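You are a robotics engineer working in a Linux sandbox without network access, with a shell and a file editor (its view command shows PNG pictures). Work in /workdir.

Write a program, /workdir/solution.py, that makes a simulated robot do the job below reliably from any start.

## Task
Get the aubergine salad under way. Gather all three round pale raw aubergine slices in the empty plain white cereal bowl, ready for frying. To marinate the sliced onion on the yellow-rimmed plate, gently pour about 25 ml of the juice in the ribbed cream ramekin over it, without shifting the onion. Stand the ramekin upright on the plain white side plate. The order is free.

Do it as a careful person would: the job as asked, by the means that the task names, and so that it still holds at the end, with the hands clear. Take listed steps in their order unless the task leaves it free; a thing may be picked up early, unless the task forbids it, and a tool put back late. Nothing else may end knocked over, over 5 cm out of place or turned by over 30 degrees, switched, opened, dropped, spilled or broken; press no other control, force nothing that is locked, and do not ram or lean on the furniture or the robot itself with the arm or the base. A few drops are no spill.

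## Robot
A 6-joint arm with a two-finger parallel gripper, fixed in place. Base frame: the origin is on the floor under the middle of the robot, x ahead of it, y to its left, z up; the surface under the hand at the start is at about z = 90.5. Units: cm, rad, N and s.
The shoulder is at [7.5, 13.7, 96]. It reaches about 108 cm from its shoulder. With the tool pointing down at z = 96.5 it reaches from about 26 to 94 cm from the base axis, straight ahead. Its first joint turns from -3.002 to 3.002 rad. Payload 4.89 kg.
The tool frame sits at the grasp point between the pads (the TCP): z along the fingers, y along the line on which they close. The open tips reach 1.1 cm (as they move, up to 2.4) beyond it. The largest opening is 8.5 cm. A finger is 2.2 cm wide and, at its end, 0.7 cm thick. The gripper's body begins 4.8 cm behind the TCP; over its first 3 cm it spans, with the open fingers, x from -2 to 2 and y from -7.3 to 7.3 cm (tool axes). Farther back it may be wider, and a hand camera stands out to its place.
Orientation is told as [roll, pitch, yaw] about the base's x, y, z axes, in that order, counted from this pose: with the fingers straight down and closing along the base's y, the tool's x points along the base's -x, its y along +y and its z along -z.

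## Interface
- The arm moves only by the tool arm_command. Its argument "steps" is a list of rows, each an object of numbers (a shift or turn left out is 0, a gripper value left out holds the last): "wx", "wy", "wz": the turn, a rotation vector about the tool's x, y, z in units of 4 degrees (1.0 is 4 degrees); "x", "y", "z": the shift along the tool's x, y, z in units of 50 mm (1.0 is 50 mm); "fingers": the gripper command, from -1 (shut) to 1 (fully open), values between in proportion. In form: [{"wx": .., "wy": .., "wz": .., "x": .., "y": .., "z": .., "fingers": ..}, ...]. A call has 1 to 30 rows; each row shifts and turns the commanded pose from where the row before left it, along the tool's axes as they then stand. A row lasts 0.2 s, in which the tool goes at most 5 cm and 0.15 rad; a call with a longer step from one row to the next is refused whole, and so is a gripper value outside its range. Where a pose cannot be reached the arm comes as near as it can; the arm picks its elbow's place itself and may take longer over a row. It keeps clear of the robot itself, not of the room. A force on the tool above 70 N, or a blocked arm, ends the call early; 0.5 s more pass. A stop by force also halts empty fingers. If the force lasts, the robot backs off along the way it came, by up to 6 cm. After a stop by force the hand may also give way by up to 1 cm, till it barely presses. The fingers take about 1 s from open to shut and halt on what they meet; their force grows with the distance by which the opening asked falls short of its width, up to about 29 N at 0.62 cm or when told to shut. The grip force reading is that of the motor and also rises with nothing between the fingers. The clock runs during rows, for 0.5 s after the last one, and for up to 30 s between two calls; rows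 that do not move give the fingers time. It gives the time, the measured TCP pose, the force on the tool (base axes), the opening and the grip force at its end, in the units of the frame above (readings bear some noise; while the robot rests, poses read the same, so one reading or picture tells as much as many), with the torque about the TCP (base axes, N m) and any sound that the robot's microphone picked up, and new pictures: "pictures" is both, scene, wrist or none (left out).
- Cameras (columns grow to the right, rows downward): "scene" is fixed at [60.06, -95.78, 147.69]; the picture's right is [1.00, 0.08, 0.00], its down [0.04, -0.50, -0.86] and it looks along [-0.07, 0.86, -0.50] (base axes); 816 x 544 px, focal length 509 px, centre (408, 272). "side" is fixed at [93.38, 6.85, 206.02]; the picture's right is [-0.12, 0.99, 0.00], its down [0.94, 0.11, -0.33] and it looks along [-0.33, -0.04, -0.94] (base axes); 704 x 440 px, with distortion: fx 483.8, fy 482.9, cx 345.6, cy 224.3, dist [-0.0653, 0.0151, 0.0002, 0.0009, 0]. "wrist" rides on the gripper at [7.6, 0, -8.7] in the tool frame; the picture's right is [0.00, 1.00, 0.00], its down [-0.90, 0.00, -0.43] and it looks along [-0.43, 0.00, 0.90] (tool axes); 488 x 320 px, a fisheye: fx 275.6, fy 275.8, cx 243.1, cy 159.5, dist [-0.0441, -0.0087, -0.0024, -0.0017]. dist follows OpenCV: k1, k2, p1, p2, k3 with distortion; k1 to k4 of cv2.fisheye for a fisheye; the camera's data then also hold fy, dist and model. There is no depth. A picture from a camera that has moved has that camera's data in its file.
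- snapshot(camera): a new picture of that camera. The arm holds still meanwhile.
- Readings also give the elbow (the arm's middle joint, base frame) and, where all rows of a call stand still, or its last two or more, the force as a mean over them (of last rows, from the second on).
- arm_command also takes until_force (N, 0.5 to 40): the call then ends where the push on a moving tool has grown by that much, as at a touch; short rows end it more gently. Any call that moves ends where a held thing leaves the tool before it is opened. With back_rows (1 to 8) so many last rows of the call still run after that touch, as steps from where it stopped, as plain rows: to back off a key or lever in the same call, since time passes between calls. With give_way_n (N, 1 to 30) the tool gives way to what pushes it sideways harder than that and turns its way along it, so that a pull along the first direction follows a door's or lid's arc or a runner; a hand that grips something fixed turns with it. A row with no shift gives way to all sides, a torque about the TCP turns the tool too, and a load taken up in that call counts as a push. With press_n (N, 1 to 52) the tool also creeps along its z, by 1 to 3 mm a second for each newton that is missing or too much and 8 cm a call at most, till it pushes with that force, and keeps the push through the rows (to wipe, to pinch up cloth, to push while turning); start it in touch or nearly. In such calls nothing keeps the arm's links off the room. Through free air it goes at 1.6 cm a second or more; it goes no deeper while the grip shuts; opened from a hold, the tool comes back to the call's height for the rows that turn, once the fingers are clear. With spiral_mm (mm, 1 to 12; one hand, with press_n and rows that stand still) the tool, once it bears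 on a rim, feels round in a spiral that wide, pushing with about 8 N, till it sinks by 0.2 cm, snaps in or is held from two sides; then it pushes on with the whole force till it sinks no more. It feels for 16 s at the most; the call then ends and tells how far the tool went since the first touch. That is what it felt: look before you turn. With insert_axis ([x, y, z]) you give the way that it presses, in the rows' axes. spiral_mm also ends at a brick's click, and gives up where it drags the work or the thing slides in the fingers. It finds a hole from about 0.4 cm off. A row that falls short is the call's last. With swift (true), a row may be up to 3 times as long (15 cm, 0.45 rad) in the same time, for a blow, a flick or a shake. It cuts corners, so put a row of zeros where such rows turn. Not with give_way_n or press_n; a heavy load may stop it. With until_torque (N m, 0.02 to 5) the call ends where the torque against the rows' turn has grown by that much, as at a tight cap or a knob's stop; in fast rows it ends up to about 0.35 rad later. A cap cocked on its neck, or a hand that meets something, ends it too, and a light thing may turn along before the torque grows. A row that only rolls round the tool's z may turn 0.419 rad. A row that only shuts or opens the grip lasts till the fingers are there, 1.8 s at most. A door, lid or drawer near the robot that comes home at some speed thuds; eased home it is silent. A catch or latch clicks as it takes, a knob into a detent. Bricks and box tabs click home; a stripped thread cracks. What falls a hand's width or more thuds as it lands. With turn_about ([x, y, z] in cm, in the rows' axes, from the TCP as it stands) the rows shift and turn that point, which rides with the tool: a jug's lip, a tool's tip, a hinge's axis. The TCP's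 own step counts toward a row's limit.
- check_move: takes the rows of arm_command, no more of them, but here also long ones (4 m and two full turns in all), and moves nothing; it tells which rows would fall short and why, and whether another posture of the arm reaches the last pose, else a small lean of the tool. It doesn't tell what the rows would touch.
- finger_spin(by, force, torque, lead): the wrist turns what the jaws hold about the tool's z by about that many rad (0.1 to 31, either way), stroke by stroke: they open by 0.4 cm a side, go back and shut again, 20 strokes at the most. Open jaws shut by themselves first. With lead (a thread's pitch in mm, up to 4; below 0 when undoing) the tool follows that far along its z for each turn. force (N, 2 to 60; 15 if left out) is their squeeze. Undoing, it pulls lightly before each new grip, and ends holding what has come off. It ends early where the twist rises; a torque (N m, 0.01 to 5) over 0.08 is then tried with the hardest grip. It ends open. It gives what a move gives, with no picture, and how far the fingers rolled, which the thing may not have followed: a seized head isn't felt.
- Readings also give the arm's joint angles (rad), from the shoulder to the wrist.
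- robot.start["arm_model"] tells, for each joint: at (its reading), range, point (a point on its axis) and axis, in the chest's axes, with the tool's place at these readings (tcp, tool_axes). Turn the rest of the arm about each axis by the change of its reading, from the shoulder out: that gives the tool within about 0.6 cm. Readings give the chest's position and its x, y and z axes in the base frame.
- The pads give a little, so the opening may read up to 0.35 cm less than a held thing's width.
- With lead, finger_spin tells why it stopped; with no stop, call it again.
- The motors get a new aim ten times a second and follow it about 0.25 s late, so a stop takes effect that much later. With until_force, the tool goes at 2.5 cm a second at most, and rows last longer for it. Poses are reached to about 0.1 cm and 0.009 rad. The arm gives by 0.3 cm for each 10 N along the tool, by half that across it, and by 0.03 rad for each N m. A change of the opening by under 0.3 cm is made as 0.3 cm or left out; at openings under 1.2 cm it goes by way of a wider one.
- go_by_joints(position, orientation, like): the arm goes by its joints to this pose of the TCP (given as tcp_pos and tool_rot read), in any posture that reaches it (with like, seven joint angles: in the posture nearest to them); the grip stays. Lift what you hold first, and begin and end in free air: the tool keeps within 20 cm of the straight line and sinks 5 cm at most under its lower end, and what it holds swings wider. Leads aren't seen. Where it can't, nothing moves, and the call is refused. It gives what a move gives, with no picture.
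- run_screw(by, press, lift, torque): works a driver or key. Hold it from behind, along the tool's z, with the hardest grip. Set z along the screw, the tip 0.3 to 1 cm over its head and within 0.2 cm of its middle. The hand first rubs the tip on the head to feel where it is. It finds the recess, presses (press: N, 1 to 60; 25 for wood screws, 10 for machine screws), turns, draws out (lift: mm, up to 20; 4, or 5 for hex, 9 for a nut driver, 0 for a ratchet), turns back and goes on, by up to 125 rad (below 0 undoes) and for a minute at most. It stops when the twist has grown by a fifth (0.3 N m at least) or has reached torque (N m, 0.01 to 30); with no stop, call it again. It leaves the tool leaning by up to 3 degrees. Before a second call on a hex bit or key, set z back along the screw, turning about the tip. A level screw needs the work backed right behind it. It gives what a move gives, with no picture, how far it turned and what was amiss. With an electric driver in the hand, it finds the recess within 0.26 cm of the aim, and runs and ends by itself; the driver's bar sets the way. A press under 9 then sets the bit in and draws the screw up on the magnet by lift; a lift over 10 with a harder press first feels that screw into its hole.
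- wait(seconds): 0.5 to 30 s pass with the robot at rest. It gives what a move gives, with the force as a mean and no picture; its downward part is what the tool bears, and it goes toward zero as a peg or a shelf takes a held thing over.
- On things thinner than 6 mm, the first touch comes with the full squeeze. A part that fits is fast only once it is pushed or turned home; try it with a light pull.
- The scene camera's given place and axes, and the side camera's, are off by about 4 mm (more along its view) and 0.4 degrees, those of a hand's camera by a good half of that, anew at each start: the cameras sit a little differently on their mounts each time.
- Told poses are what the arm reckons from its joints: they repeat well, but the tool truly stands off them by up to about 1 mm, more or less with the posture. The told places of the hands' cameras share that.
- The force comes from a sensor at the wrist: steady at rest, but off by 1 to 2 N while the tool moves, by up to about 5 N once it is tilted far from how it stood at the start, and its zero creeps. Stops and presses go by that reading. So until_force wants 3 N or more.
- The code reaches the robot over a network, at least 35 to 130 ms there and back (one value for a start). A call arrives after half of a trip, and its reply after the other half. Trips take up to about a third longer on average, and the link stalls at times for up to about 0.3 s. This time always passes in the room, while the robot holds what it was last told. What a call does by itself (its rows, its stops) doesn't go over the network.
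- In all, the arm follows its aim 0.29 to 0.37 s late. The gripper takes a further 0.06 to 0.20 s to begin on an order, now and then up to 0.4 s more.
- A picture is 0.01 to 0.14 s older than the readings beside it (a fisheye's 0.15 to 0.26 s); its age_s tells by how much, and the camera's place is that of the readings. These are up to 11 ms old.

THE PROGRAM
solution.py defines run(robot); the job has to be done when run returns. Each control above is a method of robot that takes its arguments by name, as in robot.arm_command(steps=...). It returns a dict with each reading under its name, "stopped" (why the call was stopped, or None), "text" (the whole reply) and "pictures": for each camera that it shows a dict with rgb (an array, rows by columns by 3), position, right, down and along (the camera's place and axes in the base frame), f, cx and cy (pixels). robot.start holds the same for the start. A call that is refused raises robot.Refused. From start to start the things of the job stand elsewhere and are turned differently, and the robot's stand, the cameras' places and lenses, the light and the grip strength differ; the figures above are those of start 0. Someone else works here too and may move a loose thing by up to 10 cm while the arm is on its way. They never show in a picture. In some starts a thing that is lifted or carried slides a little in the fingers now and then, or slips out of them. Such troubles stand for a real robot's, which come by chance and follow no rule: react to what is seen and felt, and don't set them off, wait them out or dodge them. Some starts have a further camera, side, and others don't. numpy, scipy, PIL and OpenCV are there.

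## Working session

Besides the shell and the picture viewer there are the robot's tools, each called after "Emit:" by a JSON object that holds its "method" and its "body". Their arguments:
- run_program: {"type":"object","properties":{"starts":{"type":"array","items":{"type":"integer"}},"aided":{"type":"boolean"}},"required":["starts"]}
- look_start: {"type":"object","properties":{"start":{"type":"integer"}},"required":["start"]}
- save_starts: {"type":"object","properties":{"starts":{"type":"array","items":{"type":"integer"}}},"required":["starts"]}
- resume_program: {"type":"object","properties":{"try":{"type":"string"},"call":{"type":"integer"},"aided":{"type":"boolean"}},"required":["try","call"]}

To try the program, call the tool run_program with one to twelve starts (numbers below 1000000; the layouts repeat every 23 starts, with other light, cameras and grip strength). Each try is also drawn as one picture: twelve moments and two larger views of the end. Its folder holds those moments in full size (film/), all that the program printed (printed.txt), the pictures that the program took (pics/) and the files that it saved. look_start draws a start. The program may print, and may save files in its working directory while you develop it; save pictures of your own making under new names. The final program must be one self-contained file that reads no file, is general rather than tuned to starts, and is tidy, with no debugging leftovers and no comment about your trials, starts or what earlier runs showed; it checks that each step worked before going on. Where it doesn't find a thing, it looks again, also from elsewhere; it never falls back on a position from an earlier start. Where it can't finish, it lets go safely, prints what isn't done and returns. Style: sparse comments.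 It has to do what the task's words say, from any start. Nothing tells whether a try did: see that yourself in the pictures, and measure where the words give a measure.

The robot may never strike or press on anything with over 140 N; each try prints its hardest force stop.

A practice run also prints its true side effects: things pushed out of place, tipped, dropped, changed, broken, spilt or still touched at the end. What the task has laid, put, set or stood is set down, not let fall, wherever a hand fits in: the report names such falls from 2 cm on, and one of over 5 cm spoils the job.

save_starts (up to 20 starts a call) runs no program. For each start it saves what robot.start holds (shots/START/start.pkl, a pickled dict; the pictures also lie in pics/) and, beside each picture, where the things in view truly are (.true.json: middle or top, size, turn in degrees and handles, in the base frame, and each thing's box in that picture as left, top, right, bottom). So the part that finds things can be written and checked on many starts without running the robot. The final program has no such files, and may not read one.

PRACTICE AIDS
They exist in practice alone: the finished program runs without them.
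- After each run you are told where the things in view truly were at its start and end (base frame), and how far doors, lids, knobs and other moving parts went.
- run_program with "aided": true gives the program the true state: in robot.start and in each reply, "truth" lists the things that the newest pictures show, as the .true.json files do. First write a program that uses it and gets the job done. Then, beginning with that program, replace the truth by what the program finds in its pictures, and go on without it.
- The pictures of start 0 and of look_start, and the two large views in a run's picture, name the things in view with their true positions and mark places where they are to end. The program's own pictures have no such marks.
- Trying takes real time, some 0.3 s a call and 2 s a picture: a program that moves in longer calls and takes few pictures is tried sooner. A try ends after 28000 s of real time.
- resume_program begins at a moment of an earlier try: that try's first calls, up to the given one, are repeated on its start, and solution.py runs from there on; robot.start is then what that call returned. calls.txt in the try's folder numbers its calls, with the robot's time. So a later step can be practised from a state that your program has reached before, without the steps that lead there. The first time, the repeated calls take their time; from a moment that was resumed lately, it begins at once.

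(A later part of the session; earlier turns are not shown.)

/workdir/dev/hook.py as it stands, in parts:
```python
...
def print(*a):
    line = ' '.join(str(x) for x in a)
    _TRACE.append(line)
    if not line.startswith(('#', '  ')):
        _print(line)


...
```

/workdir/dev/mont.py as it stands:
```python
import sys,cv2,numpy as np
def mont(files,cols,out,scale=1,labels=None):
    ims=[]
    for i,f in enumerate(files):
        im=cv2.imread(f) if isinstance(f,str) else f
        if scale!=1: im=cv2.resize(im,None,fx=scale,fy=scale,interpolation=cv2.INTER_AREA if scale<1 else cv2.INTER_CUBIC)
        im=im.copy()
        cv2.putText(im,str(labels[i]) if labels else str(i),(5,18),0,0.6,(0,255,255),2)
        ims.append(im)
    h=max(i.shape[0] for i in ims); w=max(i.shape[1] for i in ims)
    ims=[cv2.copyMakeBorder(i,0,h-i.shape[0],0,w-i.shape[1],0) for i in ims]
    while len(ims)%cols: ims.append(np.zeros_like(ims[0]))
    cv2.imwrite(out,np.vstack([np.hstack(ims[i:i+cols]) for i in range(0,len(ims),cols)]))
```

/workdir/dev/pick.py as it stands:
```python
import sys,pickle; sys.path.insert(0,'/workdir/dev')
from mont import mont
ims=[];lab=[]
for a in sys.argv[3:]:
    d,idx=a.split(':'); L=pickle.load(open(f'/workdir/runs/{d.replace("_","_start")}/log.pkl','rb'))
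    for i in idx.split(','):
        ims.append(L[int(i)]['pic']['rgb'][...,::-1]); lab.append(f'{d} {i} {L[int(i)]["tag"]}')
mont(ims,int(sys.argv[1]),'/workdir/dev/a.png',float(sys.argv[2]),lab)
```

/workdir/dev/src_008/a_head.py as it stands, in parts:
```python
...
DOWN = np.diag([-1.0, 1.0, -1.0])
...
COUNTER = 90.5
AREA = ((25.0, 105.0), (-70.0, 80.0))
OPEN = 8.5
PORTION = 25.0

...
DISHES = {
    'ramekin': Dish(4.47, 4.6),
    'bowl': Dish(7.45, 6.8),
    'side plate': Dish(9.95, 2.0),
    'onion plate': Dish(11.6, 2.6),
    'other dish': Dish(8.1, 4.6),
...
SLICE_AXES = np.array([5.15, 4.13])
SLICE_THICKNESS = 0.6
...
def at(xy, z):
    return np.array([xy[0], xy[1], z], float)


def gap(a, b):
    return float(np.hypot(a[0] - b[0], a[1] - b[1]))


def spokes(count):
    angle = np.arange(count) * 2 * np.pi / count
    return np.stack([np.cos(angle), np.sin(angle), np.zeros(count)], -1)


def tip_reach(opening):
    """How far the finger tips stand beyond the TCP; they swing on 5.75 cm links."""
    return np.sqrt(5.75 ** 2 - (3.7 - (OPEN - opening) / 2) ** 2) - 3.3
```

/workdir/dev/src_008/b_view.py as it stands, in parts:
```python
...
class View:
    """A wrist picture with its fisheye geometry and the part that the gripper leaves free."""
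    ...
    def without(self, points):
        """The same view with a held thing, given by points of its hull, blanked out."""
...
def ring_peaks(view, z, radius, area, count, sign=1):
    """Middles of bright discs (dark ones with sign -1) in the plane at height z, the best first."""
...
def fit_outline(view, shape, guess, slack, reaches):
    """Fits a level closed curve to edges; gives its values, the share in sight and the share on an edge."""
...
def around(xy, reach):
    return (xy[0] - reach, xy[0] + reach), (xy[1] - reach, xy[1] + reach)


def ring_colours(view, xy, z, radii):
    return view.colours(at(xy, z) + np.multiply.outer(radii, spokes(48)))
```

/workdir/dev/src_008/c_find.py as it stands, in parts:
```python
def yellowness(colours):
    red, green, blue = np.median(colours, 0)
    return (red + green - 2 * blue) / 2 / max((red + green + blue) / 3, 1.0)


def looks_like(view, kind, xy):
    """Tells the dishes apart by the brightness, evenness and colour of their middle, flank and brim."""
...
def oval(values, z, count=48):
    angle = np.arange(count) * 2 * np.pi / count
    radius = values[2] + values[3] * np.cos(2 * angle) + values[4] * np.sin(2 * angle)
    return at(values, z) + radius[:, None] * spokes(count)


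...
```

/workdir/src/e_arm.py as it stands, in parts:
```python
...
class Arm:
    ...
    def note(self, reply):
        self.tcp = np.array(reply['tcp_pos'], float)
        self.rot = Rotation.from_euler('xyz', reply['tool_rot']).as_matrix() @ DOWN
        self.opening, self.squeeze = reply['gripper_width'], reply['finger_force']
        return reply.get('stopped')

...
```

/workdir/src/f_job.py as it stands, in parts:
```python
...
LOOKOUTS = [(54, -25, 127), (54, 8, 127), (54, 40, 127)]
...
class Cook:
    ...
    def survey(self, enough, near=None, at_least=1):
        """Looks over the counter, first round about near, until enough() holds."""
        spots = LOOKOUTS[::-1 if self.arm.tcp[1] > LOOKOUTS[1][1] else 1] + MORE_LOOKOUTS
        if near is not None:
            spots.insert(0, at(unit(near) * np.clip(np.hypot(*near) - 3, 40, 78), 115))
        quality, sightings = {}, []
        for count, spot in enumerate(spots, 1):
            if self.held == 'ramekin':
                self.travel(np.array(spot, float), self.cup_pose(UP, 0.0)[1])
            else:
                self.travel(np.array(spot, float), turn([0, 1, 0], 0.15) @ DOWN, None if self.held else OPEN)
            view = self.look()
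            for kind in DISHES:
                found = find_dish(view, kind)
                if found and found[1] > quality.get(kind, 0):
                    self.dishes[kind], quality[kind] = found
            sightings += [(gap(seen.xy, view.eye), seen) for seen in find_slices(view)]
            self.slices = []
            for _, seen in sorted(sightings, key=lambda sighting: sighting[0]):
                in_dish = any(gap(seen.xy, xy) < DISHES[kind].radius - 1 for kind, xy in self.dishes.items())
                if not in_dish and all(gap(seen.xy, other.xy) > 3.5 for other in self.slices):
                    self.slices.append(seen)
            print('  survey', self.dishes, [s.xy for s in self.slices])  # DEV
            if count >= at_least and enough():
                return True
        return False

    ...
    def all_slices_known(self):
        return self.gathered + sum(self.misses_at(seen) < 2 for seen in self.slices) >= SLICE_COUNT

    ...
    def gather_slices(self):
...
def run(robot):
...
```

View /workdir/dev/a.png

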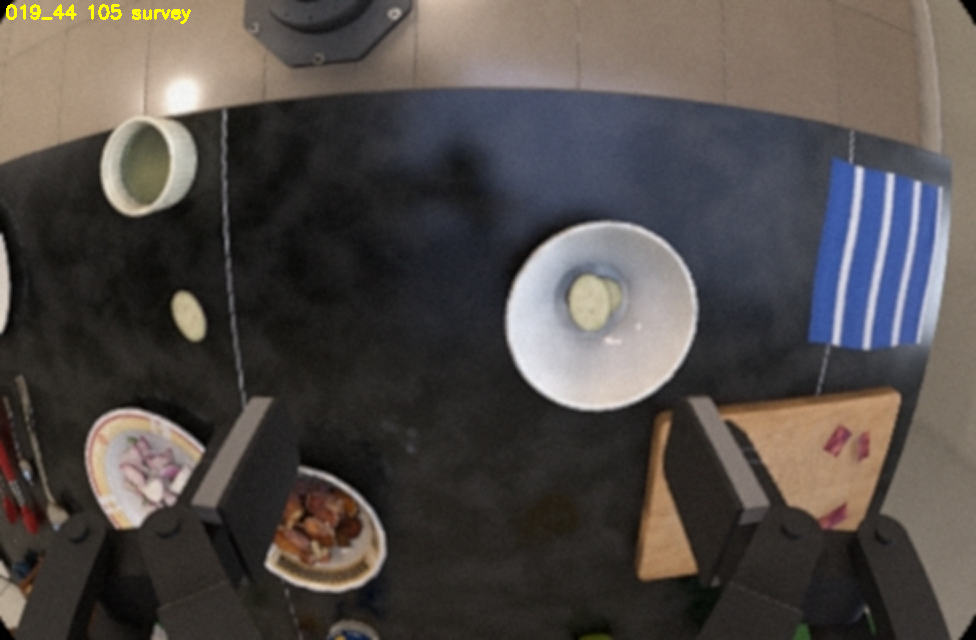

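```bash
cd /workdir && python3 - <<'E'
p='src/f_job.py'; s=open(p).read()
s=s.replace('''            for _, seen in sorted(sightings, key=lambda sighting: sighting[0]):
                in_dish = any(gap(seen.xy, xy) < DISHES[kind].radius - 1 for kind, xy in self.dishes.items())
                if not in_dish and all(gap(seen.xy, other.xy) > 3.5 for other in self.slices):
''','''            for distance, seen in sorted(sightings, key=lambda sighting: sighting[0]):
                in_dish = any(gap(seen.xy, xy) < DISHES[kind].radius - 1 for kind, xy in self.dishes.items())
                known = any(gap(seen.xy, other.xy) < 3.5 for other in self.slices)
                if distance < 50 and np.hypot(*seen.xy) < REACH and not in_dish and not known:
''')
p2='src/a_head.py'; t=open(p2).read()
t=t.replace("OPEN = 8.5\n","REACH = 90.0\nOPEN = 8.5\n"); open(p2,'w').write(t)
open(p,'w').write(s)
E
cat > dev/x7.py <<'E'


def _run(robot):
    cook = Cook(robot)
    needed = {'bowl'}
    mean = cook.arm.mean_squeeze
    notes = []

    def spy():
        m = mean()
        notes.append(f'{cook.arm.opening}/{m:.1f}')
        return m

    cook.arm.mean_squeeze = spy
    cook.survey(lambda: needed <= set(cook.dishes) and cook.all_slices_known(), at_least=len(LOOKOUTS))
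    try:
        cook.gather_slices()
    except Unfinished as why:
        print('Not done', why)
    print(cook.gathered, ' '.join(notes))
E
cat src/*.py dev/hook.py dev/x7.py > solution.py
```

```text
(no output)
```

Emit:
{"method": "run_program", "body": {"starts": [40,41,42,43,44,45,46,47,48,49,50,51], "aided": true}}

```text
start 40: the program ran to its end; ended at 159 s after 102 calls; force stops 0; side effects: none; picture: runs/023_start40/film.png
truly, at the start (base frame, cm): raw aubergine slice middle [70.8, 27.3, 90.8], turned -83.0 degrees; cereal bowl middle [62.4, 53.5, 93.9], turned -65.0 degrees; raw aubergine slice middle [49.6, 11.1, 90.8], turned 18.0 degrees; raw aubergine slice middle [52.8, -1.5, 90.8], turned 112.0 degrees; ramekin middle [68.5, 9.0, 92.8], turned -129.0 degrees; yellow-rimmed plate middle [87.8, 2.8, 91.8], turned -90.0 degrees; side plate middle [58.8, -38.8, 91.5], turned 154.0 degrees
truly, at the end (base frame, cm): raw aubergine slice middle [62.3, 53.5, 91.6], turned -85.0 degrees; cereal bowl middle [62.4, 53.5, 93.9], turned -65.0 degrees; raw aubergine slice middle [62.5, 53.3, 92.1], turned 17.0 degrees; raw aubergine slice middle [62.3, 53.5, 92.7], turned 110.0 degrees; ramekin middle [68.5, 9.0, 92.8], turned -129.0 degrees; yellow-rimmed plate middle [87.8, 2.8, 91.8], turned -90.0 degrees; side plate middle [58.8, -38.8, 91.5], turned 154.0 degrees; dish cloth middle [60.3, 82.8, 90.6], its own corners [[50.9, 92.7, 90.6], [50.3, 73.9, 90.6], [69.1, 73.2, 90.6], [69.7, 92.0, 90.6]], 100% lying open; onion peel middle [80.0, 79.0, 92.9], its own corners [[77.9, 78.6, 92.9], [80.9, 77.0, 92.9], [82.1, 79.3, 93.3], [79.1, 80.9, 93.3]], 100% lying open; wooden board middle [86.0, 73.0, 91.6],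 turned -88.0 degrees; fried aubergine slice middle [84.8, 26.5, 93.3], turned -52.0 degrees; fried aubergine strip middle [84.4, 24.8, 93.2], turned -106.0 degrees; fried aubergine strip middle [85.4, 25.4, 93.3], turned -119.0 degrees; fried aubergine slice middle [86.6, 26.6, 92.1], turned -68.0 degrees; fried aubergine slice middle [85.0, 23.7, 93.0], turned 167.0 degrees; fried aubergine slice middle [86.9, 24.2, 93.6], turned -13.0 degrees
truly, parts that move: top drawer slides from 0 (shut) to 475 (open) mm: 0 at the start, 0 to 0 on the way, 0 at the end; second drawer slides from 0 (shut) to 475 (open) mm: 0 at the start, 0 to 0 on the way, 0 at the end
3 4.09/0.9 4.09/0.6 4.09/0.6

start 41: the program ran to its end; ended at 167 s after 101 calls; force stops 0; side effects: none; picture: runs/023_start41/film.png
truly, at the start (base frame, cm): raw aubergine slice middle [69.4, 20.3, 90.8], turned -78.0 degrees; cereal bowl middle [60.8, 47.5, 93.9], turned -40.0 degrees; raw aubergine slice middle [62.9, -12.2, 90.8], turned 54.0 degrees; raw aubergine slice middle [49.7, 9.6, 90.8], turned 130.0 degrees; ramekin middle [52.5, -6.0, 92.8], turned -79.0 degrees; yellow-rimmed plate middle [87.8, -2.2, 91.8], turned -90.0 degrees; side plate middle [58.2, -30.1, 91.5], turned -16.0 degrees
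truly, at the end (base frame, cm): raw aubergine slice middle [61.0, 47.3, 92.1], turned -79.0 degrees; cereal bowl middle [60.8, 47.5, 93.9], turned -40.0 degrees; raw aubergine slice middle [60.9, 47.7, 91.6], turned 54.0 degrees; raw aubergine slice middle [61.0, 47.3, 92.7], turned 128.0 degrees; ramekin middle [52.5, -6.0, 92.8], turned -79.0 degrees; yellow-rimmed plate middle [87.8, -2.2, 91.8], turned -90.0 degrees; side plate middle [58.2, -30.1, 91.5], turned -16.0 degrees; dish cloth middle [60.3, 77.8, 90.6], its own corners [[50.9, 87.7, 90.6], [50.3, 68.9, 90.6], [69.1, 68.2, 90.6], [69.7, 87.0, 90.6]], 100% lying open; onion peel middle [80.0, 74.0, 92.9], its own corners [[77.9, 73.6, 92.9], [80.9, 72.0, 92.9], [82.1, 74.3, 93.3], [79.1, 75.9, 93.3]], 100% lying open; wooden board middle [86.0, 68.0, 91.6], turned -88.0 degrees; fried aubergine slice middle [84.8, 21.5, 93.3], turned -52.0 degrees; fried aubergine strip middle [84.4, 19.8, 93.2], turned -106.0 degrees; fried aubergine strip middle [85.4, 20.4, 93.3], turned -119.0 degrees; fried aubergine slice middle [86.6, 21.6, 92.1], turned -68.0 degrees; fried aubergine strip middle [86.6, 20.5, 92.7], turned 2.0 degrees; fried aubergine slice middle [85.0, 18.7, 93.0], turned 167.0 degrees
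truly, parts that move: top drawer slides from 0 (shut) to 475 (open) mm: 0 at the start, 0 to 0 on the way, 0 at the end
3 4.12/0.1 4.04/0.7 4.12/0.6 4.08/0.1 4.04/1.0

start 42: the program ran to its end; ended at 130 s after 89 calls; force stops 0; side effects: none; picture: runs/023_start42/film.png
truly, at the start (base frame, cm): raw aubergine slice middle [59.8, 11.9, 90.8], turned 7.0 degrees; cereal bowl middle [53.2, 42.7, 93.9], turned 79.0 degrees; raw aubergine slice middle [62.2, 22.1, 90.8], turned -174.0 degrees; raw aubergine slice middle [38.9, 40.8, 90.8], turned 0.0 degrees; ramekin middle [45.2, 11.5, 92.8], turned 90.0 degrees; yellow-rimmed plate middle [77.8, 7.8, 91.8], turned -90.0 degrees; side plate middle [49.6, -26.6, 91.5], turned 104.0 degrees
truly, at the end (base frame, cm): raw aubergine slice middle [53.3, 42.8, 92.7], turned 5.0 degrees; cereal bowl middle [53.2, 42.7, 93.9], turned 79.0 degrees; raw aubergine slice middle [53.2, 42.8, 92.1], turned -176.0 degrees; raw aubergine slice middle [53.3, 42.7, 91.6], turned -2.0 degrees; ramekin middle [45.2, 11.5, 92.8], turned 90.0 degrees; yellow-rimmed plate middle [77.8, 7.8, 91.8], turned -90.0 degrees; side plate middle [49.6, -26.6, 91.5], turned 104.0 degrees; fried aubergine slice middle [74.8, 31.5, 93.3], turned -52.0 degrees; fried aubergine strip middle [74.4, 29.8, 93.2], turned -106.0 degrees; fried aubergine strip middle [75.4, 30.4, 93.3], turned -119.0 degrees; fried aubergine slice middle [75.0, 28.7, 93.0], turned 167.0 degrees; fried aubergine strip middle [76.6, 30.5, 92.7], turned 2.0 degrees; fried aubergine slice middle [74.0, 26.6, 92.3], turned -44.0 degrees; fried aubergine slice middle [76.9, 29.2, 93.6], turned -13.0 degrees; fried aubergine slice middle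 [74.7, 25.5, 93.4], turned -90.0 degrees; fried aubergine slice middle [74.0, 25.3, 92.0], turned -73.0 degrees
truly, parts that move: top drawer slides from 0 (shut) to 475 (open) mm: 0 at the start, 0 to 0 on the way, 0 at the end
3 4.05/1.0 4.08/0.9 4.08/0.7

start 43: the program ran to its end; ended at 293 s after 190 calls; force stops 0; side effects: none; picture: runs/023_start43/film.png
truly, at the start (base frame, cm): raw aubergine slice middle [40.1, 33.0, 90.8], turned -58.0 degrees; cereal bowl middle [46.7, 60.3, 93.9], turned -162.0 degrees; raw aubergine slice middle [46.8, 11.5, 90.8], turned 156.0 degrees; raw aubergine slice middle [61.4, 17.9, 90.8], turned -13.0 degrees; ramekin middle [43.7, 1.0, 92.8], turned -75.0 degrees; yellow-rimmed plate middle [77.8, 2.8, 91.8], turned -90.0 degrees; side plate middle [46.5, -22.8, 91.5], turned -118.0 degrees
truly, at the end (base frame, cm): raw aubergine slice middle [46.8, 59.9, 91.6], turned -59.0 degrees; cereal bowl middle [46.7, 60.3, 93.9], turned -162.0 degrees; raw aubergine slice middle [46.7, 60.0, 92.1], turned 155.0 degrees; raw aubergine slice middle [46.9, 60.3, 92.7], turned -9.0 degrees; ramekin middle [43.7, 1.0, 92.8], turned -75.0 degrees; yellow-rimmed plate middle [77.8, 2.8, 91.8], turned -90.0 degrees; side plate middle [46.5, -22.8, 91.5], turned -118.0 degrees; dish cloth middle [50.3, 82.8, 90.6], its own corners [[40.9, 92.7, 90.6], [40.3, 73.9, 90.6], [59.1, 73.2, 90.6], [59.7, 92.0, 90.6]], 100% lying open; onion peel middle [70.0, 79.0, 92.9], its own corners [[67.9, 78.6, 92.9], [70.9, 77.0, 92.9], [72.1, 79.3, 93.3], [69.1, 80.9, 93.3]], 100% lying open; wooden board middle [76.0, 73.0, 91.6], turned -88.0 degrees; onion peel middle [71.5, 83.8, 92.9], its own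 corners [[70.0, 82.2, 93.2], [73.7, 83.5, 93.2], [73.0, 85.5, 92.9], [69.3, 84.1, 92.9]], 100% lying open; onion peel middle [81.5, 82.5, 92.9], its own corners [[79.1, 84.2, 93.0], [81.3, 79.5, 93.0], [83.9, 80.7, 93.2], [81.7, 85.5, 93.2]], 100% lying open
truly, parts that move: top drawer slides from 0 (shut) to 475 (open) mm: 0 at the start, 0 to 0 on the way, 0 at the end; second drawer slides from 0 (shut) to 475 (open) mm: 0 at the start, 0 to 0 on the way, 0 at the end
A slice: it is not where it was; looking again.
A slice: it is not where it was; looking again.
3 4.07/0.7 4.54/0.1 4.54/0.1 4.46/0.6 4.32/0.1 4.32/0.1 4.32/0.1 4.25/0.1 4.25/0.1 4.25/0.1 4.21/0.9

start 44: the program ran to its end; ended at 136 s after 89 calls; force stops 0; side effects: none; picture: runs/023_start44/film.png
truly, at the start (base frame, cm): raw aubergine slice middle [56.2, 27.3, 90.8], turned -165.0 degrees; cereal bowl middle [59.9, 49.3, 93.9], turned -176.0 degrees; raw aubergine slice middle [61.2, 11.7, 90.8], turned -149.0 degrees; raw aubergine slice middle [60.5, 36.2, 90.8], turned 90.0 degrees; ramekin middle [46.4, 9.4, 92.8], turned -54.0 degrees; yellow-rimmed plate middle [82.8, 2.8, 91.8], turned -90.0 degrees; side plate middle [54.8, -26.5, 91.5], turned 115.0 degrees
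truly, at the end (base frame, cm): raw aubergine slice middle [59.8, 49.1, 92.7], turned -167.0 degrees; cereal bowl middle [59.9, 49.3, 93.9], turned -176.0 degrees; raw aubergine slice middle [59.9, 49.0, 91.6], turned -151.0 degrees; raw aubergine slice middle [60.0, 49.2, 92.1], turned 88.0 degrees; ramekin middle [46.4, 9.4, 92.8], turned -54.0 degrees; yellow-rimmed plate middle [82.8, 2.8, 91.8], turned -90.0 degrees; side plate middle [54.8, -26.5, 91.5], turned 115.0 degrees; top drawer middle [66.7, 55.0, 77.9], slid to 0.0 (shut 0.0, open 47.5); fried aubergine slice middle [79.8, 26.5, 93.3], turned -52.0 degrees; fried aubergine strip middle [80.4, 25.4, 93.3], turned -119.0 degrees; wooden board middle [81.0, 73.0, 91.6], turned -88.0 degrees; fried aubergine slice middle [80.0, 23.7, 93.0], turned 167.0 degrees; fried aubergine slice middle [81.9, 24.2, 93.6], turned -13.0 degrees; onion peel middle [75.0, 79.0, 92.9], its own corners [[72.9, 78.6, 92.9], [75.9, 77.0, 92.9], [77.1, 79.3, 93.3], [74.1, 80.9, 93.3]], 100% lying open; fried aubergine strip middle [82.9, 24.3, 93.9], turned -13.0 degrees; fried aubergine slice middle [79.0, 21.6, 92.3], turned -44.0 degrees
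truly, parts that move: top drawer slides from 0 (shut) to 475 (open) mm: 0 at the start, 0 to 0 on the way, 0 at the end; second drawer slides from 0 (shut) to 475 (open) mm: 0 at the start, 0 to 0 on the way, 0 at the end
3 4.1/1.0 4.1/0.8 4.13/0.7

start 45: the program ran to its end; ended at 166 s after 105 calls; force stops 0; side effects: none; picture: runs/023_start45/film.png
truly, at the start (base frame, cm): raw aubergine slice middle [57.0, 18.8, 90.8], turned 157.0 degrees; cereal bowl middle [48.6, 42.3, 93.9], turned -77.0 degrees; raw aubergine slice middle [47.2, 5.0, 90.8], turned 91.0 degrees; raw aubergine slice middle [47.9, 12.8, 90.8], turned 126.0 degrees; ramekin middle [49.8, -5.7, 92.8], turned 40.0 degrees; yellow-rimmed plate middle [77.8, -2.2, 91.8], turned -90.0 degrees; side plate middle [52.0, -42.9, 91.5], turned 6.0 degrees; inner onion layer middle [72.5, -4.9, 92.0], turned -48.0 degrees; middle onion layer middle [72.7, -4.9, 91.9], turned -48.0 degrees; outer onion layer middle [73.6, -7.1, 91.5], turned 126.0 degrees; outer onion layer middle [73.0, -4.8, 91.9], turned -48.0 degrees; outer onion layer middle [72.0, -3.3, 91.5], turned -35.0 degrees; inner onion layer middle [75.5, -6.3, 92.1], turned 41.0 degrees; middle onion layer middle [75.4, -6.0, 92.1], turned 41.0 degrees; outer onion layer middle [73.1, -1.1, 92.0], turned 100.0 degrees; outer onion layer middle [75.4, -5.7, 92.1], turned 41.0 degrees
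truly, at the end (base frame, cm): raw aubergine slice middle [48.5, 42.1, 92.1], turned 159.0 degrees; cereal bowl middle [48.6, 42.3, 93.9], turned -77.0 degrees; raw aubergine slice middle [48.9, 42.2, 92.7], turned 88.0 degrees; raw aubergine slice middle [48.5, 42.2, 91.6], turned 124.0 degrees; ramekin middle [49.8, -5.7, 92.8], turned 40.0 degrees; yellow-rimmed plate middle [77.8, -2.2, 91.8], turned -90.0 degrees; side plate middle [52.0, -42.9, 91.5], turned 6.0 degrees; fried aubergine slice middle [74.8, 21.5, 93.3], turned -52.0 degrees; fried aubergine strip middle [74.4, 19.8, 93.2], turned -106.0 degrees; fried aubergine strip middle [75.4, 20.4, 93.3], turned -119.0 degrees; fried aubergine slice middle [76.6, 21.7, 92.1], turned -68.0 degrees; fried aubergine slice middle [75.0, 18.7, 93.0], turned 167.0 degrees; fried aubergine strip middle [76.6, 20.5, 92.7], turned 2.0 degrees; fried aubergine slice middle [74.0, 16.6, 92.3], turned -44.0 degrees; fried aubergine slice middle [76.9, 19.2, 93.6], turned -13.0 degrees; fried aubergine slice middle [76.7, 19.5, 91.6], turned -162.0 degrees
A slice: it is not where it was; looking again.
3 4.08/1.1 4.08/0.8 4.08/0.3 4.05/1.3

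start 46: the program ran to its end; ended at 246 s after 157 calls; force stops 0; side effects: none; picture: runs/023_start46/film.png
truly, at the start (base frame, cm): raw aubergine slice middle [46.2, 21.0, 90.8], turned 56.0 degrees; cereal bowl middle [52.8, 42.7, 93.9], turned -66.0 degrees; raw aubergine slice middle [64.9, 11.7, 90.8], turned -143.0 degrees; raw aubergine slice middle [46.7, 6.7, 90.8], turned -112.0 degrees; ramekin middle [58.5, 21.8, 92.8], turned 179.0 degrees; yellow-rimmed plate middle [82.8, 2.8, 91.8], turned -90.0 degrees; side plate middle [54.1, -40.0, 91.5], turned 138.0 degrees
truly, at the end (base frame, cm): raw aubergine slice middle [56.4, 38.0, 92.7], turned 55.0 degrees; cereal bowl middle [56.5, 38.0, 93.9], turned -65.0 degrees; raw aubergine slice middle [56.2, 38.0, 92.1], turned -144.0 degrees; raw aubergine slice middle [56.2, 37.9, 91.6], turned -113.0 degrees; ramekin middle [58.5, 21.8, 92.8], turned 179.0 degrees; yellow-rimmed plate middle [82.8, 2.8, 91.8], turned -90.0 degrees; side plate middle [54.1, -40.0, 91.5], turned 138.0 degrees; fried aubergine slice middle [79.8, 26.5, 93.3], turned -52.0 degrees; fried aubergine strip middle [79.4, 24.8, 93.2], turned -106.0 degrees; fried aubergine strip middle [80.4, 25.4, 93.3], turned -119.0 degrees; fried aubergine slice middle [80.0, 23.7, 93.0], turned 167.0 degrees; fried aubergine slice middle [81.9, 24.2, 93.6], turned -13.0 degrees; fried aubergine slice middle [82.6, 23.0, 94.3], turned 62.0 degrees; fried aubergine slice middle [79.7, 20.5, 93.4], turned -90.0 degrees; fried aubergine slice middle [79.0, 21.6, 92.3], turned -44.0 degrees; fried aubergine slice middle [81.6, 26.6, 92.1], turned -68.0 degrees
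truly, parts that move: top drawer slides from 0 (shut) to 475 (open) mm: 0 at the start, 0 to 0 on the way, 0 at the end
A slice: it slipped out of the fingers; looking again.
A slice was lost over the bowl, and none is left on the counter.
2 4.08/0.8 4.08/0.8 4.08/0.6

start 47: the program ran to its end; ended at 252 s after 150 calls; force stops 0; side effects: raw brinjal is still touched; picture: runs/023_start47/film.png
truly, at the start (base frame, cm): raw aubergine slice middle [54.2, 20.2, 90.8], turned -61.0 degrees; cereal bowl middle [62.0, 41.8, 93.9], turned -75.0 degrees; raw aubergine slice middle [43.9, 29.5, 90.8], turned 87.0 degrees; raw aubergine slice middle [39.6, 15.6, 90.8], turned 34.0 degrees; ramekin middle [43.1, 4.1, 92.8], turned 27.0 degrees; yellow-rimmed plate middle [77.8, 2.8, 91.8], turned -90.0 degrees; side plate middle [49.7, -24.1, 91.5], turned 100.0 degrees; outer onion layer middle [73.6, -2.1, 91.5], turned 126.0 degrees; inner onion layer middle [72.5, 0.1, 92.0], turned -48.0 degrees; teaspoon middle [75.0, -26.5, 91.2], turned 3.0 degrees; middle onion layer middle [72.7, 0.1, 91.9], turned -48.0 degrees; outer onion layer middle [73.0, 0.2, 91.9], turned -48.0 degrees; onion heart middle [75.5, -1.7, 92.1], turned 41.0 degrees; middle onion layer middle [71.8, 1.6, 91.6], turned -35.0 degrees; inner onion layer middle [75.5, -1.3, 92.1], turned 41.0 degrees; outer onion layer middle [72.0, 1.7, 91.5], turned -35.0 degrees
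truly, at the end (base frame, cm): raw aubergine slice middle [62.1, 41.7, 92.1], turned -63.0 degrees; cereal bowl middle [62.0, 41.8, 93.9], turned -75.0 degrees; raw aubergine slice middle [61.8, 41.8, 91.6], turned 85.0 degrees; raw aubergine slice middle [61.7, 41.8, 99.2], turned 34.0 degrees; ramekin middle [43.1, 4.1, 92.8], turned 27.0 degrees; yellow-rimmed plate middle [77.8, 2.8, 91.8], turned -90.0 degrees; side plate middle [49.7, -24.1, 91.5], turned 100.0 degrees; fried aubergine slice middle [74.8, 26.5, 93.3], turned -52.0 degrees; fried aubergine strip middle [74.4, 24.8, 93.2], turned -106.0 degrees; fried aubergine strip middle [75.4, 25.4, 93.3], turned -119.0 degrees; fried aubergine slice middle [76.6, 26.7, 92.1], turned -68.0 degrees; fried aubergine strip middle [76.6, 25.5, 92.7], turned 2.0 degrees; fried aubergine slice middle [75.0, 23.7, 93.0], turned 167.0 degrees; fried aubergine strip middle [73.8, 22.8, 92.3], turned 158.0 degrees; fried aubergine slice middle [76.9, 24.2, 93.6], turned -13.0 degrees; fried aubergine strip middle [77.9, 24.3, 93.9], turned -13.0 degrees
truly, parts that move: top drawer slides from 0 (shut) to 475 (open) mm: 0 at the start, 0 to 0 on the way, 0 at the end
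Not done the bowl cannot be made out from close by
2 4.03/0.8 4.09/0.6 4.28/0.1 4.2/0.7

start 48: the program ran to its end; ended at 166 s after 104 calls; force stops 0; side effects: none; picture: runs/023_start48/film.png
truly, at the start (base frame, cm): raw aubergine slice middle [47.7, 7.6, 90.8], turned 119.0 degrees; cereal bowl middle [48.1, 57.0, 93.9], turned 175.0 degrees; raw aubergine slice middle [55.8, 11.5, 90.8], turned -129.0 degrees; raw aubergine slice middle [44.9, 32.0, 90.8], turned -30.0 degrees; ramekin middle [63.3, -6.8, 92.8], turned -105.0 degrees; yellow-rimmed plate middle [82.8, 2.8, 91.8], turned -90.0 degrees; side plate middle [53.8, -28.6, 91.5], turned 113.0 degrees
truly, at the end (base frame, cm): raw aubergine slice middle [50.5, 49.8, 91.6], turned 117.0 degrees; cereal bowl middle [50.7, 49.6, 93.9], turned 173.0 degrees; raw aubergine slice middle [50.7, 49.3, 92.7], turned -131.0 degrees; raw aubergine slice middle [50.3, 49.6, 92.1], turned -31.0 degrees; ramekin middle [63.3, -6.8, 92.8], turned -105.0 degrees; yellow-rimmed plate middle [82.8, 2.8, 91.8], turned -90.0 degrees; side plate middle [53.8, -28.6, 91.5], turned 113.0 degrees; dish cloth middle [55.3, 82.8, 90.6], its own corners [[45.9, 92.7, 90.6], [45.3, 73.9, 90.6], [64.1, 73.2, 90.6], [64.7, 92.0, 90.6]], 100% lying open; fried aubergine slice middle [79.8, 26.5, 93.3], turned -52.0 degrees; fried aubergine strip middle [79.4, 24.8, 93.2], turned -106.0 degrees; fried aubergine strip middle [80.4, 25.4, 93.3], turned -119.0 degrees; fried aubergine slice middle [81.6, 26.7, 92.1], turned -68.0 degrees; wooden board middle [81.0, 73.0, 91.6], turned -88.0 degrees; fried aubergine slice middle [80.0, 23.7, 93.0], turned 167.0 degrees; fried aubergine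 strip middle [81.6, 25.5, 92.7], turned 2.0 degrees; fried aubergine slice middle [79.0, 21.6, 92.3], turned -44.0 degrees
truly, parts that move: top drawer slides from 0 (shut) to 475 (open) mm: 0 at the start, 0 to 0 on the way, 0 at the end
3 4.08/0.7 4.08/0.6 4.08/0.0 4.05/0.8

start 49: the program ran to its end; ended at 150 s after 99 calls; force stops 0; side effects: none; picture: runs/023_start49/film.png
truly, at the start (base frame, cm): raw aubergine slice middle [39.6, 28.0, 90.8], turned 49.0 degrees; cereal bowl middle [57.9, 41.4, 93.9], turned -72.0 degrees; raw aubergine slice middle [58.1, 4.4, 90.8], turned 160.0 degrees; raw aubergine slice middle [42.8, 16.9, 90.8], turned 164.0 degrees; ramekin middle [45.0, 0.4, 92.8], turned 151.0 degrees; yellow-rimmed plate middle [77.8, 2.8, 91.8], turned -90.0 degrees; side plate middle [49.2, -35.6, 91.5], turned 8.0 degrees
truly, at the end (base frame, cm): raw aubergine slice middle [57.7, 41.4, 92.1], turned 48.0 degrees; cereal bowl middle [57.9, 41.4, 93.9], turned -72.0 degrees; raw aubergine slice middle [57.8, 41.6, 91.6], turned 158.0 degrees; raw aubergine slice middle [57.8, 41.6, 92.7], turned 161.0 degrees; ramekin middle [45.0, 0.4, 92.8], turned 151.0 degrees; yellow-rimmed plate middle [77.8, 2.8, 91.8], turned -90.0 degrees; side plate middle [49.2, -35.6, 91.5], turned 8.0 degrees; fried aubergine slice middle [74.8, 26.5, 93.3], turned -52.0 degrees; fried aubergine strip middle [74.4, 24.8, 93.2], turned -106.0 degrees; fried aubergine slice middle [75.0, 23.7, 93.0], turned 167.0 degrees; fried aubergine slice middle [76.9, 24.2, 93.6], turned -13.0 degrees; fried aubergine slice middle [77.6, 23.1, 94.3], turned 62.0 degrees; fried aubergine slice middle [79.2, 26.1, 92.1], turned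 -34.0 degrees; top drawer middle [61.7, 55.0, 77.9], slid to 0.0 (shut 0.0, open 47.5); gold-banded bowl middle [77.8, 22.7, 93.0], turned -90.0 degrees; fried aubergine slice middle [76.2, 20.5, 93.6], turned 171.0 degrees
truly, parts that move: top drawer slides from 0 (shut) to 475 (open) mm: 0 at the start, 0 to 0 on the way, 0 at the end
3 4.08/1.1 4.08/0.9 4.08/0.1 4.08/0.1 4.0/0.9

start 50: the program ran to its end; ended at 130 s after 87 calls; force stops 0; side effects: none; picture: runs/023_start50/film.png
truly, at the start (base frame, cm): raw aubergine slice middle [60.6, 12.9, 90.8], turned -79.0 degrees; cereal bowl middle [58.7, 35.8, 93.9], turned 4.0 degrees; raw aubergine slice middle [44.4, 6.0, 90.8], turned 2.0 degrees; raw aubergine slice middle [62.5, 21.8, 90.8], turned 124.0 degrees; ramekin middle [55.4, 2.2, 92.8], turned -38.0 degrees; yellow-rimmed plate middle [82.8, 2.8, 91.8], turned -90.0 degrees; side plate middle [49.8, -33.0, 91.5], turned -94.0 degrees
truly, at the end (base frame, cm): raw aubergine slice middle [58.4, 35.7, 92.7], turned -81.0 degrees; cereal bowl middle [58.7, 35.8, 93.9], turned 4.0 degrees; raw aubergine slice middle [58.6, 35.6, 91.6], turned 0.0 degrees; raw aubergine slice middle [58.4, 35.7, 92.1], turned 123.0 degrees; ramekin middle [55.4, 2.2, 92.8], turned -38.0 degrees; yellow-rimmed plate middle [82.8, 2.8, 91.8], turned -90.0 degrees; side plate middle [49.8, -33.0, 91.5], turned -94.0 degrees; fried aubergine slice middle [79.8, 26.5, 93.3], turned -52.0 degrees; fried aubergine strip middle [79.4, 24.8, 93.2], turned -106.0 degrees; fried aubergine strip middle [80.4, 25.4, 93.3], turned -119.0 degrees; fried aubergine slice middle [80.0, 23.7, 93.0], turned 167.0 degrees; fried aubergine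 strip middle [81.6, 25.5, 92.7], turned 2.0 degrees; fried aubergine slice middle [81.9, 24.2, 93.6], turned -13.0 degrees; fried aubergine strip middle [82.9, 24.4, 93.9], turned -13.0 degrees; fried aubergine slice middle [82.6, 23.1, 94.3], turned 62.0 degrees; fried aubergine slice middle [81.2, 20.5, 93.6], turned 171.0 degrees
truly, parts that move: top drawer slides from 0 (shut) to 475 (open) mm: 0 at the start, 0 to 0 on the way, 0 at the end
3 4.04/0.8 4.08/0.8 4.08/0.8

start 51: the program ran to its end; ended at 143 s after 93 calls; force stops 0; side effects: none; picture: runs/023_start51/film.png
truly, at the start (base frame, cm): raw aubergine slice middle [62.9, 24.1, 90.8], turned -105.0 degrees; cereal bowl middle [55.7, 46.8, 93.9], turned -86.0 degrees; raw aubergine slice middle [51.5, 28.6, 90.8], turned 65.0 degrees; raw aubergine slice middle [51.3, 13.1, 90.8], turned -41.0 degrees; ramekin middle [57.3, -0.1, 92.8], turned 116.0 degrees; yellow-rimmed plate middle [82.8, 2.8, 91.8], turned -90.0 degrees; side plate middle [52.8, -36.8, 91.5], turned -74.0 degrees; onion sliver middle [77.0, 3.0, 91.7], turned 69.0 degrees; outer onion layer middle [77.0, 1.7, 91.5], turned -35.0 degrees; outer onion layer middle [78.1, 3.9, 92.0], turned 100.0 degrees; outer onion layer middle [78.0, 0.2, 91.9], turned -48.0 degrees; red onion piece middle [79.3, 5.5, 92.1], turned -123.0 degrees
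truly, at the end (base frame, cm): raw aubergine slice middle [55.7, 46.9, 92.1], turned -106.0 degrees; cereal bowl middle [55.7, 46.8, 93.9], turned -86.0 degrees; raw aubergine slice middle [55.8, 46.9, 91.6], turned 63.0 degrees; raw aubergine slice middle [55.8, 46.8, 92.7], turned -43.0 degrees; ramekin middle [57.3, -0.1, 92.8], turned 116.0 degrees; yellow-rimmed plate middle [82.8, 2.8, 91.8], turned -90.0 degrees; side plate middle [52.8, -36.8, 91.5], turned -74.0 degrees; top drawer middle [66.7, 55.0, 77.9], slid to 0.0 (shut 0.0, open 47.5); fried aubergine slice middle [79.8, 26.5, 93.3], turned -52.0 degrees; fried aubergine strip middle [79.4, 24.8, 93.2], turned -106.0 degrees; fried aubergine slice middle [80.0, 23.7, 93.0], turned 167.0 degrees; fried aubergine slice middle [81.9, 24.2, 93.6], turned -13.0 degrees; fried aubergine slice middle [84.2, 26.1, 92.1], turned -34.0 degrees; fried aubergine slice middle [82.6, 23.1, 94.3], turned 62.0 degrees; fried aubergine slice middle [79.7, 20.5, 93.4], turned -90.0 degrees; gold-banded bowl middle [82.8, 22.7, 93.0], turned -90.0 degrees
truly, parts that move: top drawer slides from 0 (shut) to 475 (open) mm: 0 at the start, 0 to 0 on the way, 0 at the end; second drawer slides from 0 (shut) to 475 (open) mm: 0 at the start, 0 to 0 on the way, 0 at the end
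3 4.08/0.6 4.12/1.0 4.12/0.1 4.05/1.1
```

```bash
cd /workdir && grep -n -B8 -A4 "slipped" runs/023_start46/trace.txt | cut -c1-200; echo; grep -n "spot bowl\|pic.*hover" runs/023_start47/trace.txt | cut -c1-150 | tail -18; echo; grep -n -B3 "not where" runs/023_start43/trace.txt runs/023_start45/trace.txt | cut -c1-200
```

```text
20-#26 t42.0 lay_slice>hover>travel n19 p[52.41, 42.94, 101.22] r[0.003, 0.0, 1.183] F[-0.8, -0.1, 0.5] w4.05 g0.9  
21-#28 pic 5 lay_slice>hover>look>look
22-  spot bowl [52.45 42.92] (array([56.32, 37.85]), np.float64(0.3974275092483318))
23-#29 t44.7 lay_slice>hover>travel n4 p[56.33, 37.83, 101.23] r[0.003, -0.002, 1.183] F[-0.2, 0.5, 0.3] w4.08 g0.9  
24-#31 pic 6 lay_slice>hover>look>look
25-  spot bowl [56.32 37.85] (array([56.28, 37.84]), np.float64(0.5019979085697629))
26-#32 t47.0 lay_slice n2 p[56.31, 37.86, 101.24] r[0.003, 0.0, 1.183] F[0.0, 0.5, -0.2] w4.05 g0.5  
27-#33 t50.3 lay_slice n13 p[56.23, 37.85, 94.78] r[0.003, 0.0, 1.183] F[0.0, -0.1, 0.9] w4.05 g0.1  
28:A slice: it slipped out of the fingers; looking again.
29-#41 t59.3 back_off n3 p[56.24, 37.85, 94.79] r[0.003, 0.0, 1.183] F[-0.1, 0.0, 0.8] w4.52 g0.0  
30-#42 t61.4 back_off n7 p[56.29, 37.83, 103.59] r[0.003, 0.0, 1.183] F[-0.3, 0.1, -0.8] w4.52 g0.1  
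31-#43 t64.7 survey>travel n13 p[53.8, 36.16, 114.92] r[0.001, 0.148, 0.002] F[0.0, 0.6, 0.0] w8.53 g0.0  
32-#45 pic 7 survey>look>look

87:#109 pic 20 lay_slice>hover>place_of>survey>look>look
90:#112 pic 21 lay_slice>hover>look>look
91:  spot bowl [61.84 41.79] None
93:#115 pic 22 lay_slice>hover>place_of>survey>look>look
96:#118 pic 23 lay_slice>hover>place_of>survey>look>look
99:#121 pic 24 lay_slice>hover>place_of>survey>look>look
102:#124 pic 25 lay_slice>hover>look>look
103:  spot bowl [61.84 41.77] None
105:#127 pic 26 lay_slice>hover>place_of>survey>look>look
108:#130 pic 27 lay_slice>hover>place_of>survey>look>look
111:#134 pic 28 lay_slice>hover>place_of>survey>look>look
114:#137 pic 29 lay_slice>hover>look>look
115:  spot bowl [61.83 41.78] None
117:#140 pic 30 lay_slice>hover>place_of>survey>look>look
120:#143 pic 31 lay_slice>hover>place_of>survey>look>look
123:#147 pic 32 lay_slice>hover>place_of>survey>look>look
126:#150 pic 33 lay_slice>hover>look>look
127:  spot bowl [61.82 41.75] None

runs/023_start43/trace.txt-35-#39 t60.7 take_slice n2 p[61.29, 17.86, 101.09] r[-0.007, -0.003, -0.246] F[0.0, 0.8, -0.1] w5.69 g0.1  
runs/023_start43/trace.txt-36-#40 t64.5 take_slice n15 p[61.3, 17.87, 93.88] r[0.005, 0.004, -0.246] F[0.0, 0.1, -0.1] w5.69 g0.1  
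runs/023_start43/trace.txt-37-#42 pic 8 take_slice>look>look
runs/023_start43/trace.txt:38:A slice: it is not where it was; looking again.
--
runs/023_start43/trace.txt-74-#90 t139.3 take_slice n2 p[61.31, 17.88, 101.06] r[0.004, 0.004, -0.248] F[0.4, -0.1, -0.2] w5.65 g0.1  
runs/023_start43/trace.txt-75-#91 t143.1 take_slice n15 p[61.24, 17.89, 93.91] r[-0.007, -0.002, -0.257] F[0.1, 0.0, -0.1] w5.65 g0.0  
runs/023_start43/trace.txt-76-#93 pic 15 take_slice>look>look
runs/023_start43/trace.txt:77:A slice: it is not where it was; looking again.
--
runs/023_start45/trace.txt-12-#13 t19.6 take_slice n2 p[56.91, 18.56, 101.03] r[0.0, -0.003, -0.515] F[-0.3, -0.3, -0.3] w5.64 g0.0  
runs/023_start45/trace.txt-13-#14 t23.4 take_slice n15 p[56.96, 18.57, 93.93] r[0.0, 0.005, -0.515] F[-0.2, 0.8, 0.4] w5.64 g0.0  
runs/023_start45/trace.txt-14-#16 pic 4 take_slice>look>look
runs/023_start45/trace.txt:15:A slice: it is not where it was; looking again.
```

```bash
cd /workdir && sed -n 8,20p runs/023_start46/trace.txt | cut -c1-170; python3 dev/pick.py 3 1 023_47:21,25 023_43:8,15 023_45:4 023_46:6
```

```text
#9 pic 2 survey>look>look
  survey {'ramekin': array([58.18, 21.99]), 'bowl': array([52.45, 42.92]), 'side plate': array([ 53.7 , -39.86]), 'onion plate': array([82.44,  2.9 ])} [array([46.33,  6.
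#10 t16.8 take_slice>travel n13 p[46.33, 6.85, 103.54] r[0.003, 0.0, 1.175] F[-0.4, -0.6, 0.2] w5.64 g0.0  
#12 pic 3 take_slice>look>look
#13 t19.1 take_slice n2 p[46.55, 6.57, 101.12] r[0.003, 0.0, 1.175] F[-0.2, 0.2, 1.2] w5.64 g0.1  
#14 t22.9 take_slice n15 p[46.58, 6.57, 93.97] r[-0.005, -0.005, 1.184] F[-0.2, 0.7, 0.2] w5.64 g0.1  
#16 pic 4 take_slice>look>look
#17 t25.1 take_slice n2 p[46.66, 6.68, 93.97] r[-0.002, 0.009, 1.184] F[-0.3, -0.1, 0.4] w5.64 g0.0  
#18 t27.5 take_slice n8 p[46.61, 6.67, 92.82] r[0.003, 0.0, 1.183] F[-0.5, 0.5, 0.5] w5.64 g0.0  
#19 t29.2 take_slice n3 p[46.61, 6.67, 92.82] r[0.003, 0.0, 1.183] F[-0.9, 0.3, 0.1] w4.08 g0.7  
#24 t35.2 take_slice n5 p[46.59, 6.68, 94.86] r[0.003, 0.0, 1.183] F[-0.5, 0.3, 0.1] w4.08 g1.0  
#25 t37.5 lay_slice>hover>travel n7 p[46.6, 6.69, 100.99] r[0.001, 0.0, 1.183] F[0.0, 0.0, -0.6] w4.05 g0.5  
#26 t42.0 lay_slice>hover>travel n19 p[52.41, 42.94, 101.22] r[0.003, 0.0, 1.183] F[-0.8, -0.1, 0.5] w4.05 g0.9  
```

View /workdir/dev/a.png

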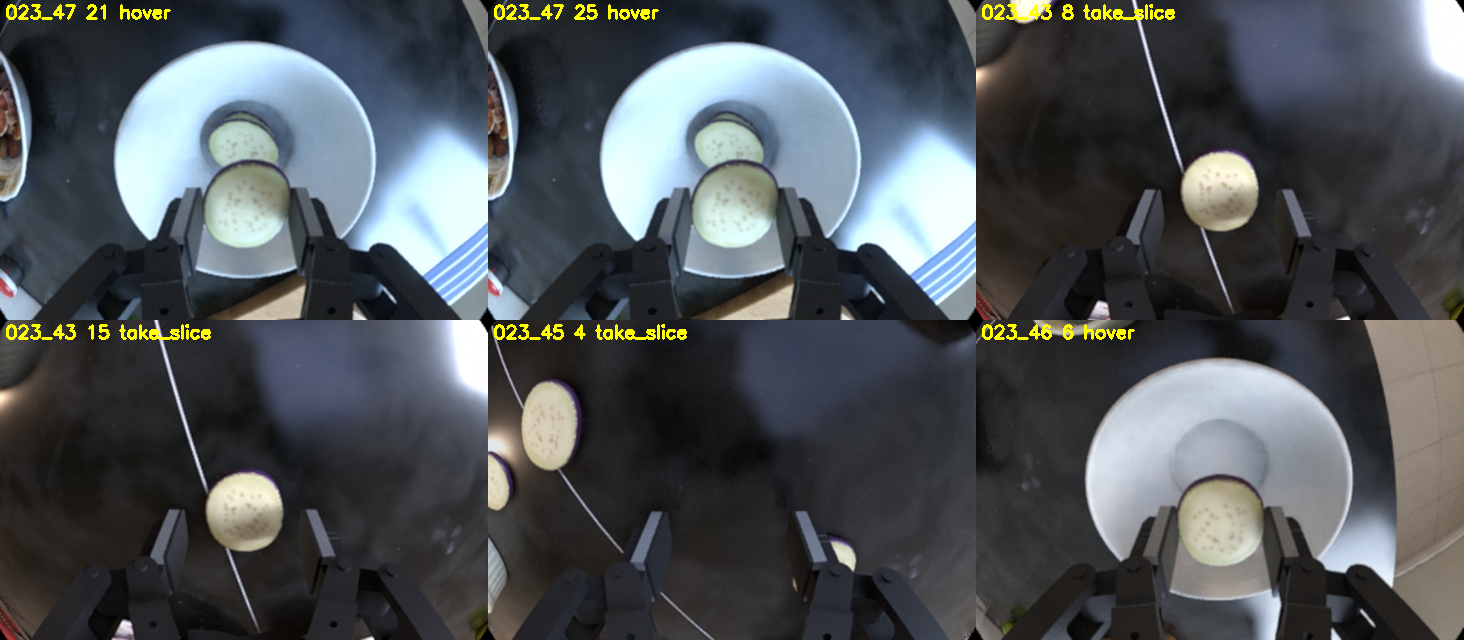

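```bash
cd /workdir && cat > dev/lib.py <<'E'
import pickle,glob,numpy as np
np.set_printoptions(linewidth=200, precision=2, suppress=True)
exec(''.join(open(f).read() for f in sorted(glob.glob('/workdir/src/*.py'))))
_cache={}
def log(run):
    if run not in _cache:
        _cache.clear(); _cache[run]=pickle.load(open(f'/workdir/runs/{run.replace("_","_start")}/log.pkl','rb'))
    return _cache[run]
def view_of(e):
    st=e['state']
    return View(e['pic'],np.array(st['tcp_pos']),Rotation.from_euler('xyz',st['tool_rot']).as_matrix()@DOWN,st['gripper_width'])
E
cat > dev/t1.py <<'E'
from lib import *
e=log('023_47')[21]; v=view_of(e)
v=v.without(v.tcp + v.rot[:, 2] * (tip_reach(e['state']['gripper_width']) - 0.5) + 2.8 * spokes(16))
radius,height=DISHES['bowl']; z=COUNTER+height-0.1
for xy in ring_peaks(v,z,radius,around([61.84,41.79],12),4):
    distance = np.linalg.norm(at(xy, z) - v.eye)
    rim = (radius + 0.002 * distance) * spokes(90)
    values, seen, sharp = fit_outline(v, lambda q: q + rim, at(xy, z), np.array([3, 3, 0.02 * distance]),(np.clip(round(300 / distance), 6, 18), 5, 3))
    print(xy,values,seen,sharp,abs(values[2] - z) / (0.8 + 0.035 * (v.eye[2] - z)),looks_like(v,'bowl',values))
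for i in (8,15):
    view=view_of(log('023_43')[i])
    radius, z = SLICE_AXES.sum() / 4, COUNTER + SLICE_THICKNESS
    for xy in ring_peaks(view, z, radius, around([61.3,17.87],3), 14):
        inside = ring_colours(view, xy, z, np.linspace(0.2, 1.4, 4))
        outside = ring_colours(view, xy, z, [3.2, 3.5])
        low, usual, high = np.percentile(inside.mean(1), [10, 40, 90])
        ground = np.median(outside.mean(1))
        distance = np.linalg.norm(at(xy, z) - view.eye)
        values, seen, sharp = fit_outline(view, lambda v: oval(v, z), [*xy, radius, 0, 0],np.array([2, 2, 0.5, 0.5, 0.5]), (max(4, round(190 / distance)), 3))
        print(xy,low,usual,high,ground,yellowness(inside),values,seen,sharp)
E
cd dev && python3 t1.py; ls ../runs/023_start46/film
```

```text
[61.89 41.84] [61.87 41.85 97.29] 0.7666666666666667 1.0 0.07133712665945598 False
[54.39 53.09] [51.83 54.34 96.58] 0.5555555555555556 0.28 0.49448983085121656 True
[51.39 53.59] [51.93 52.34 97.58] 0.5333333333333333 0.3333333333333333 0.3084096150860024 True
[74.64 24.09] [72.35 24.42 98.85] 0.3111111111111111 0.6071428571428571 1.324926993748413 False
[61.23 18.05] 116.55173187255859 162.1280487060547 235.11738128662108 33.740807 0.13603096 [61.19 17.91  2.15  0.19 -0.11] 1.0 0.9791666666666666
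[55.98 22.3 ] 81.98143157958984 93.55624389648438 98.08441772460938 51.624336 -0.30341682 [55.98 22.3   2.32  0.    0.  ] 0.0 0.0
[61.23 18.05] 112.7786750793457 151.90040588378906 228.71864166259766 32.89897 0.14019875 [61.15 17.93  2.14  0.19 -0.11] 1.0 0.9791666666666666
[59.23 17.8 ] 32.27494354248047 193.74939270019533 229.6470504760742 28.443197 0.17741369 [59.77 18.13  2.64  1.01 -0.21] 1.0 0.4791666666666667
[56.23 22.55] 71.05673904418946 89.05293426513671 95.2017608642578 55.632767 -0.30993953 [56.23 22.55  2.32  0.    0.  ] 0.0 0.0
00_0s.png
01_18s.png
02_29s.png
03_50s.png
04_68s.png
05_91s.png
06_106s.png
07_130s.png
08_155s.png
09_184s.png
10_208s.png
11_246s.png
```

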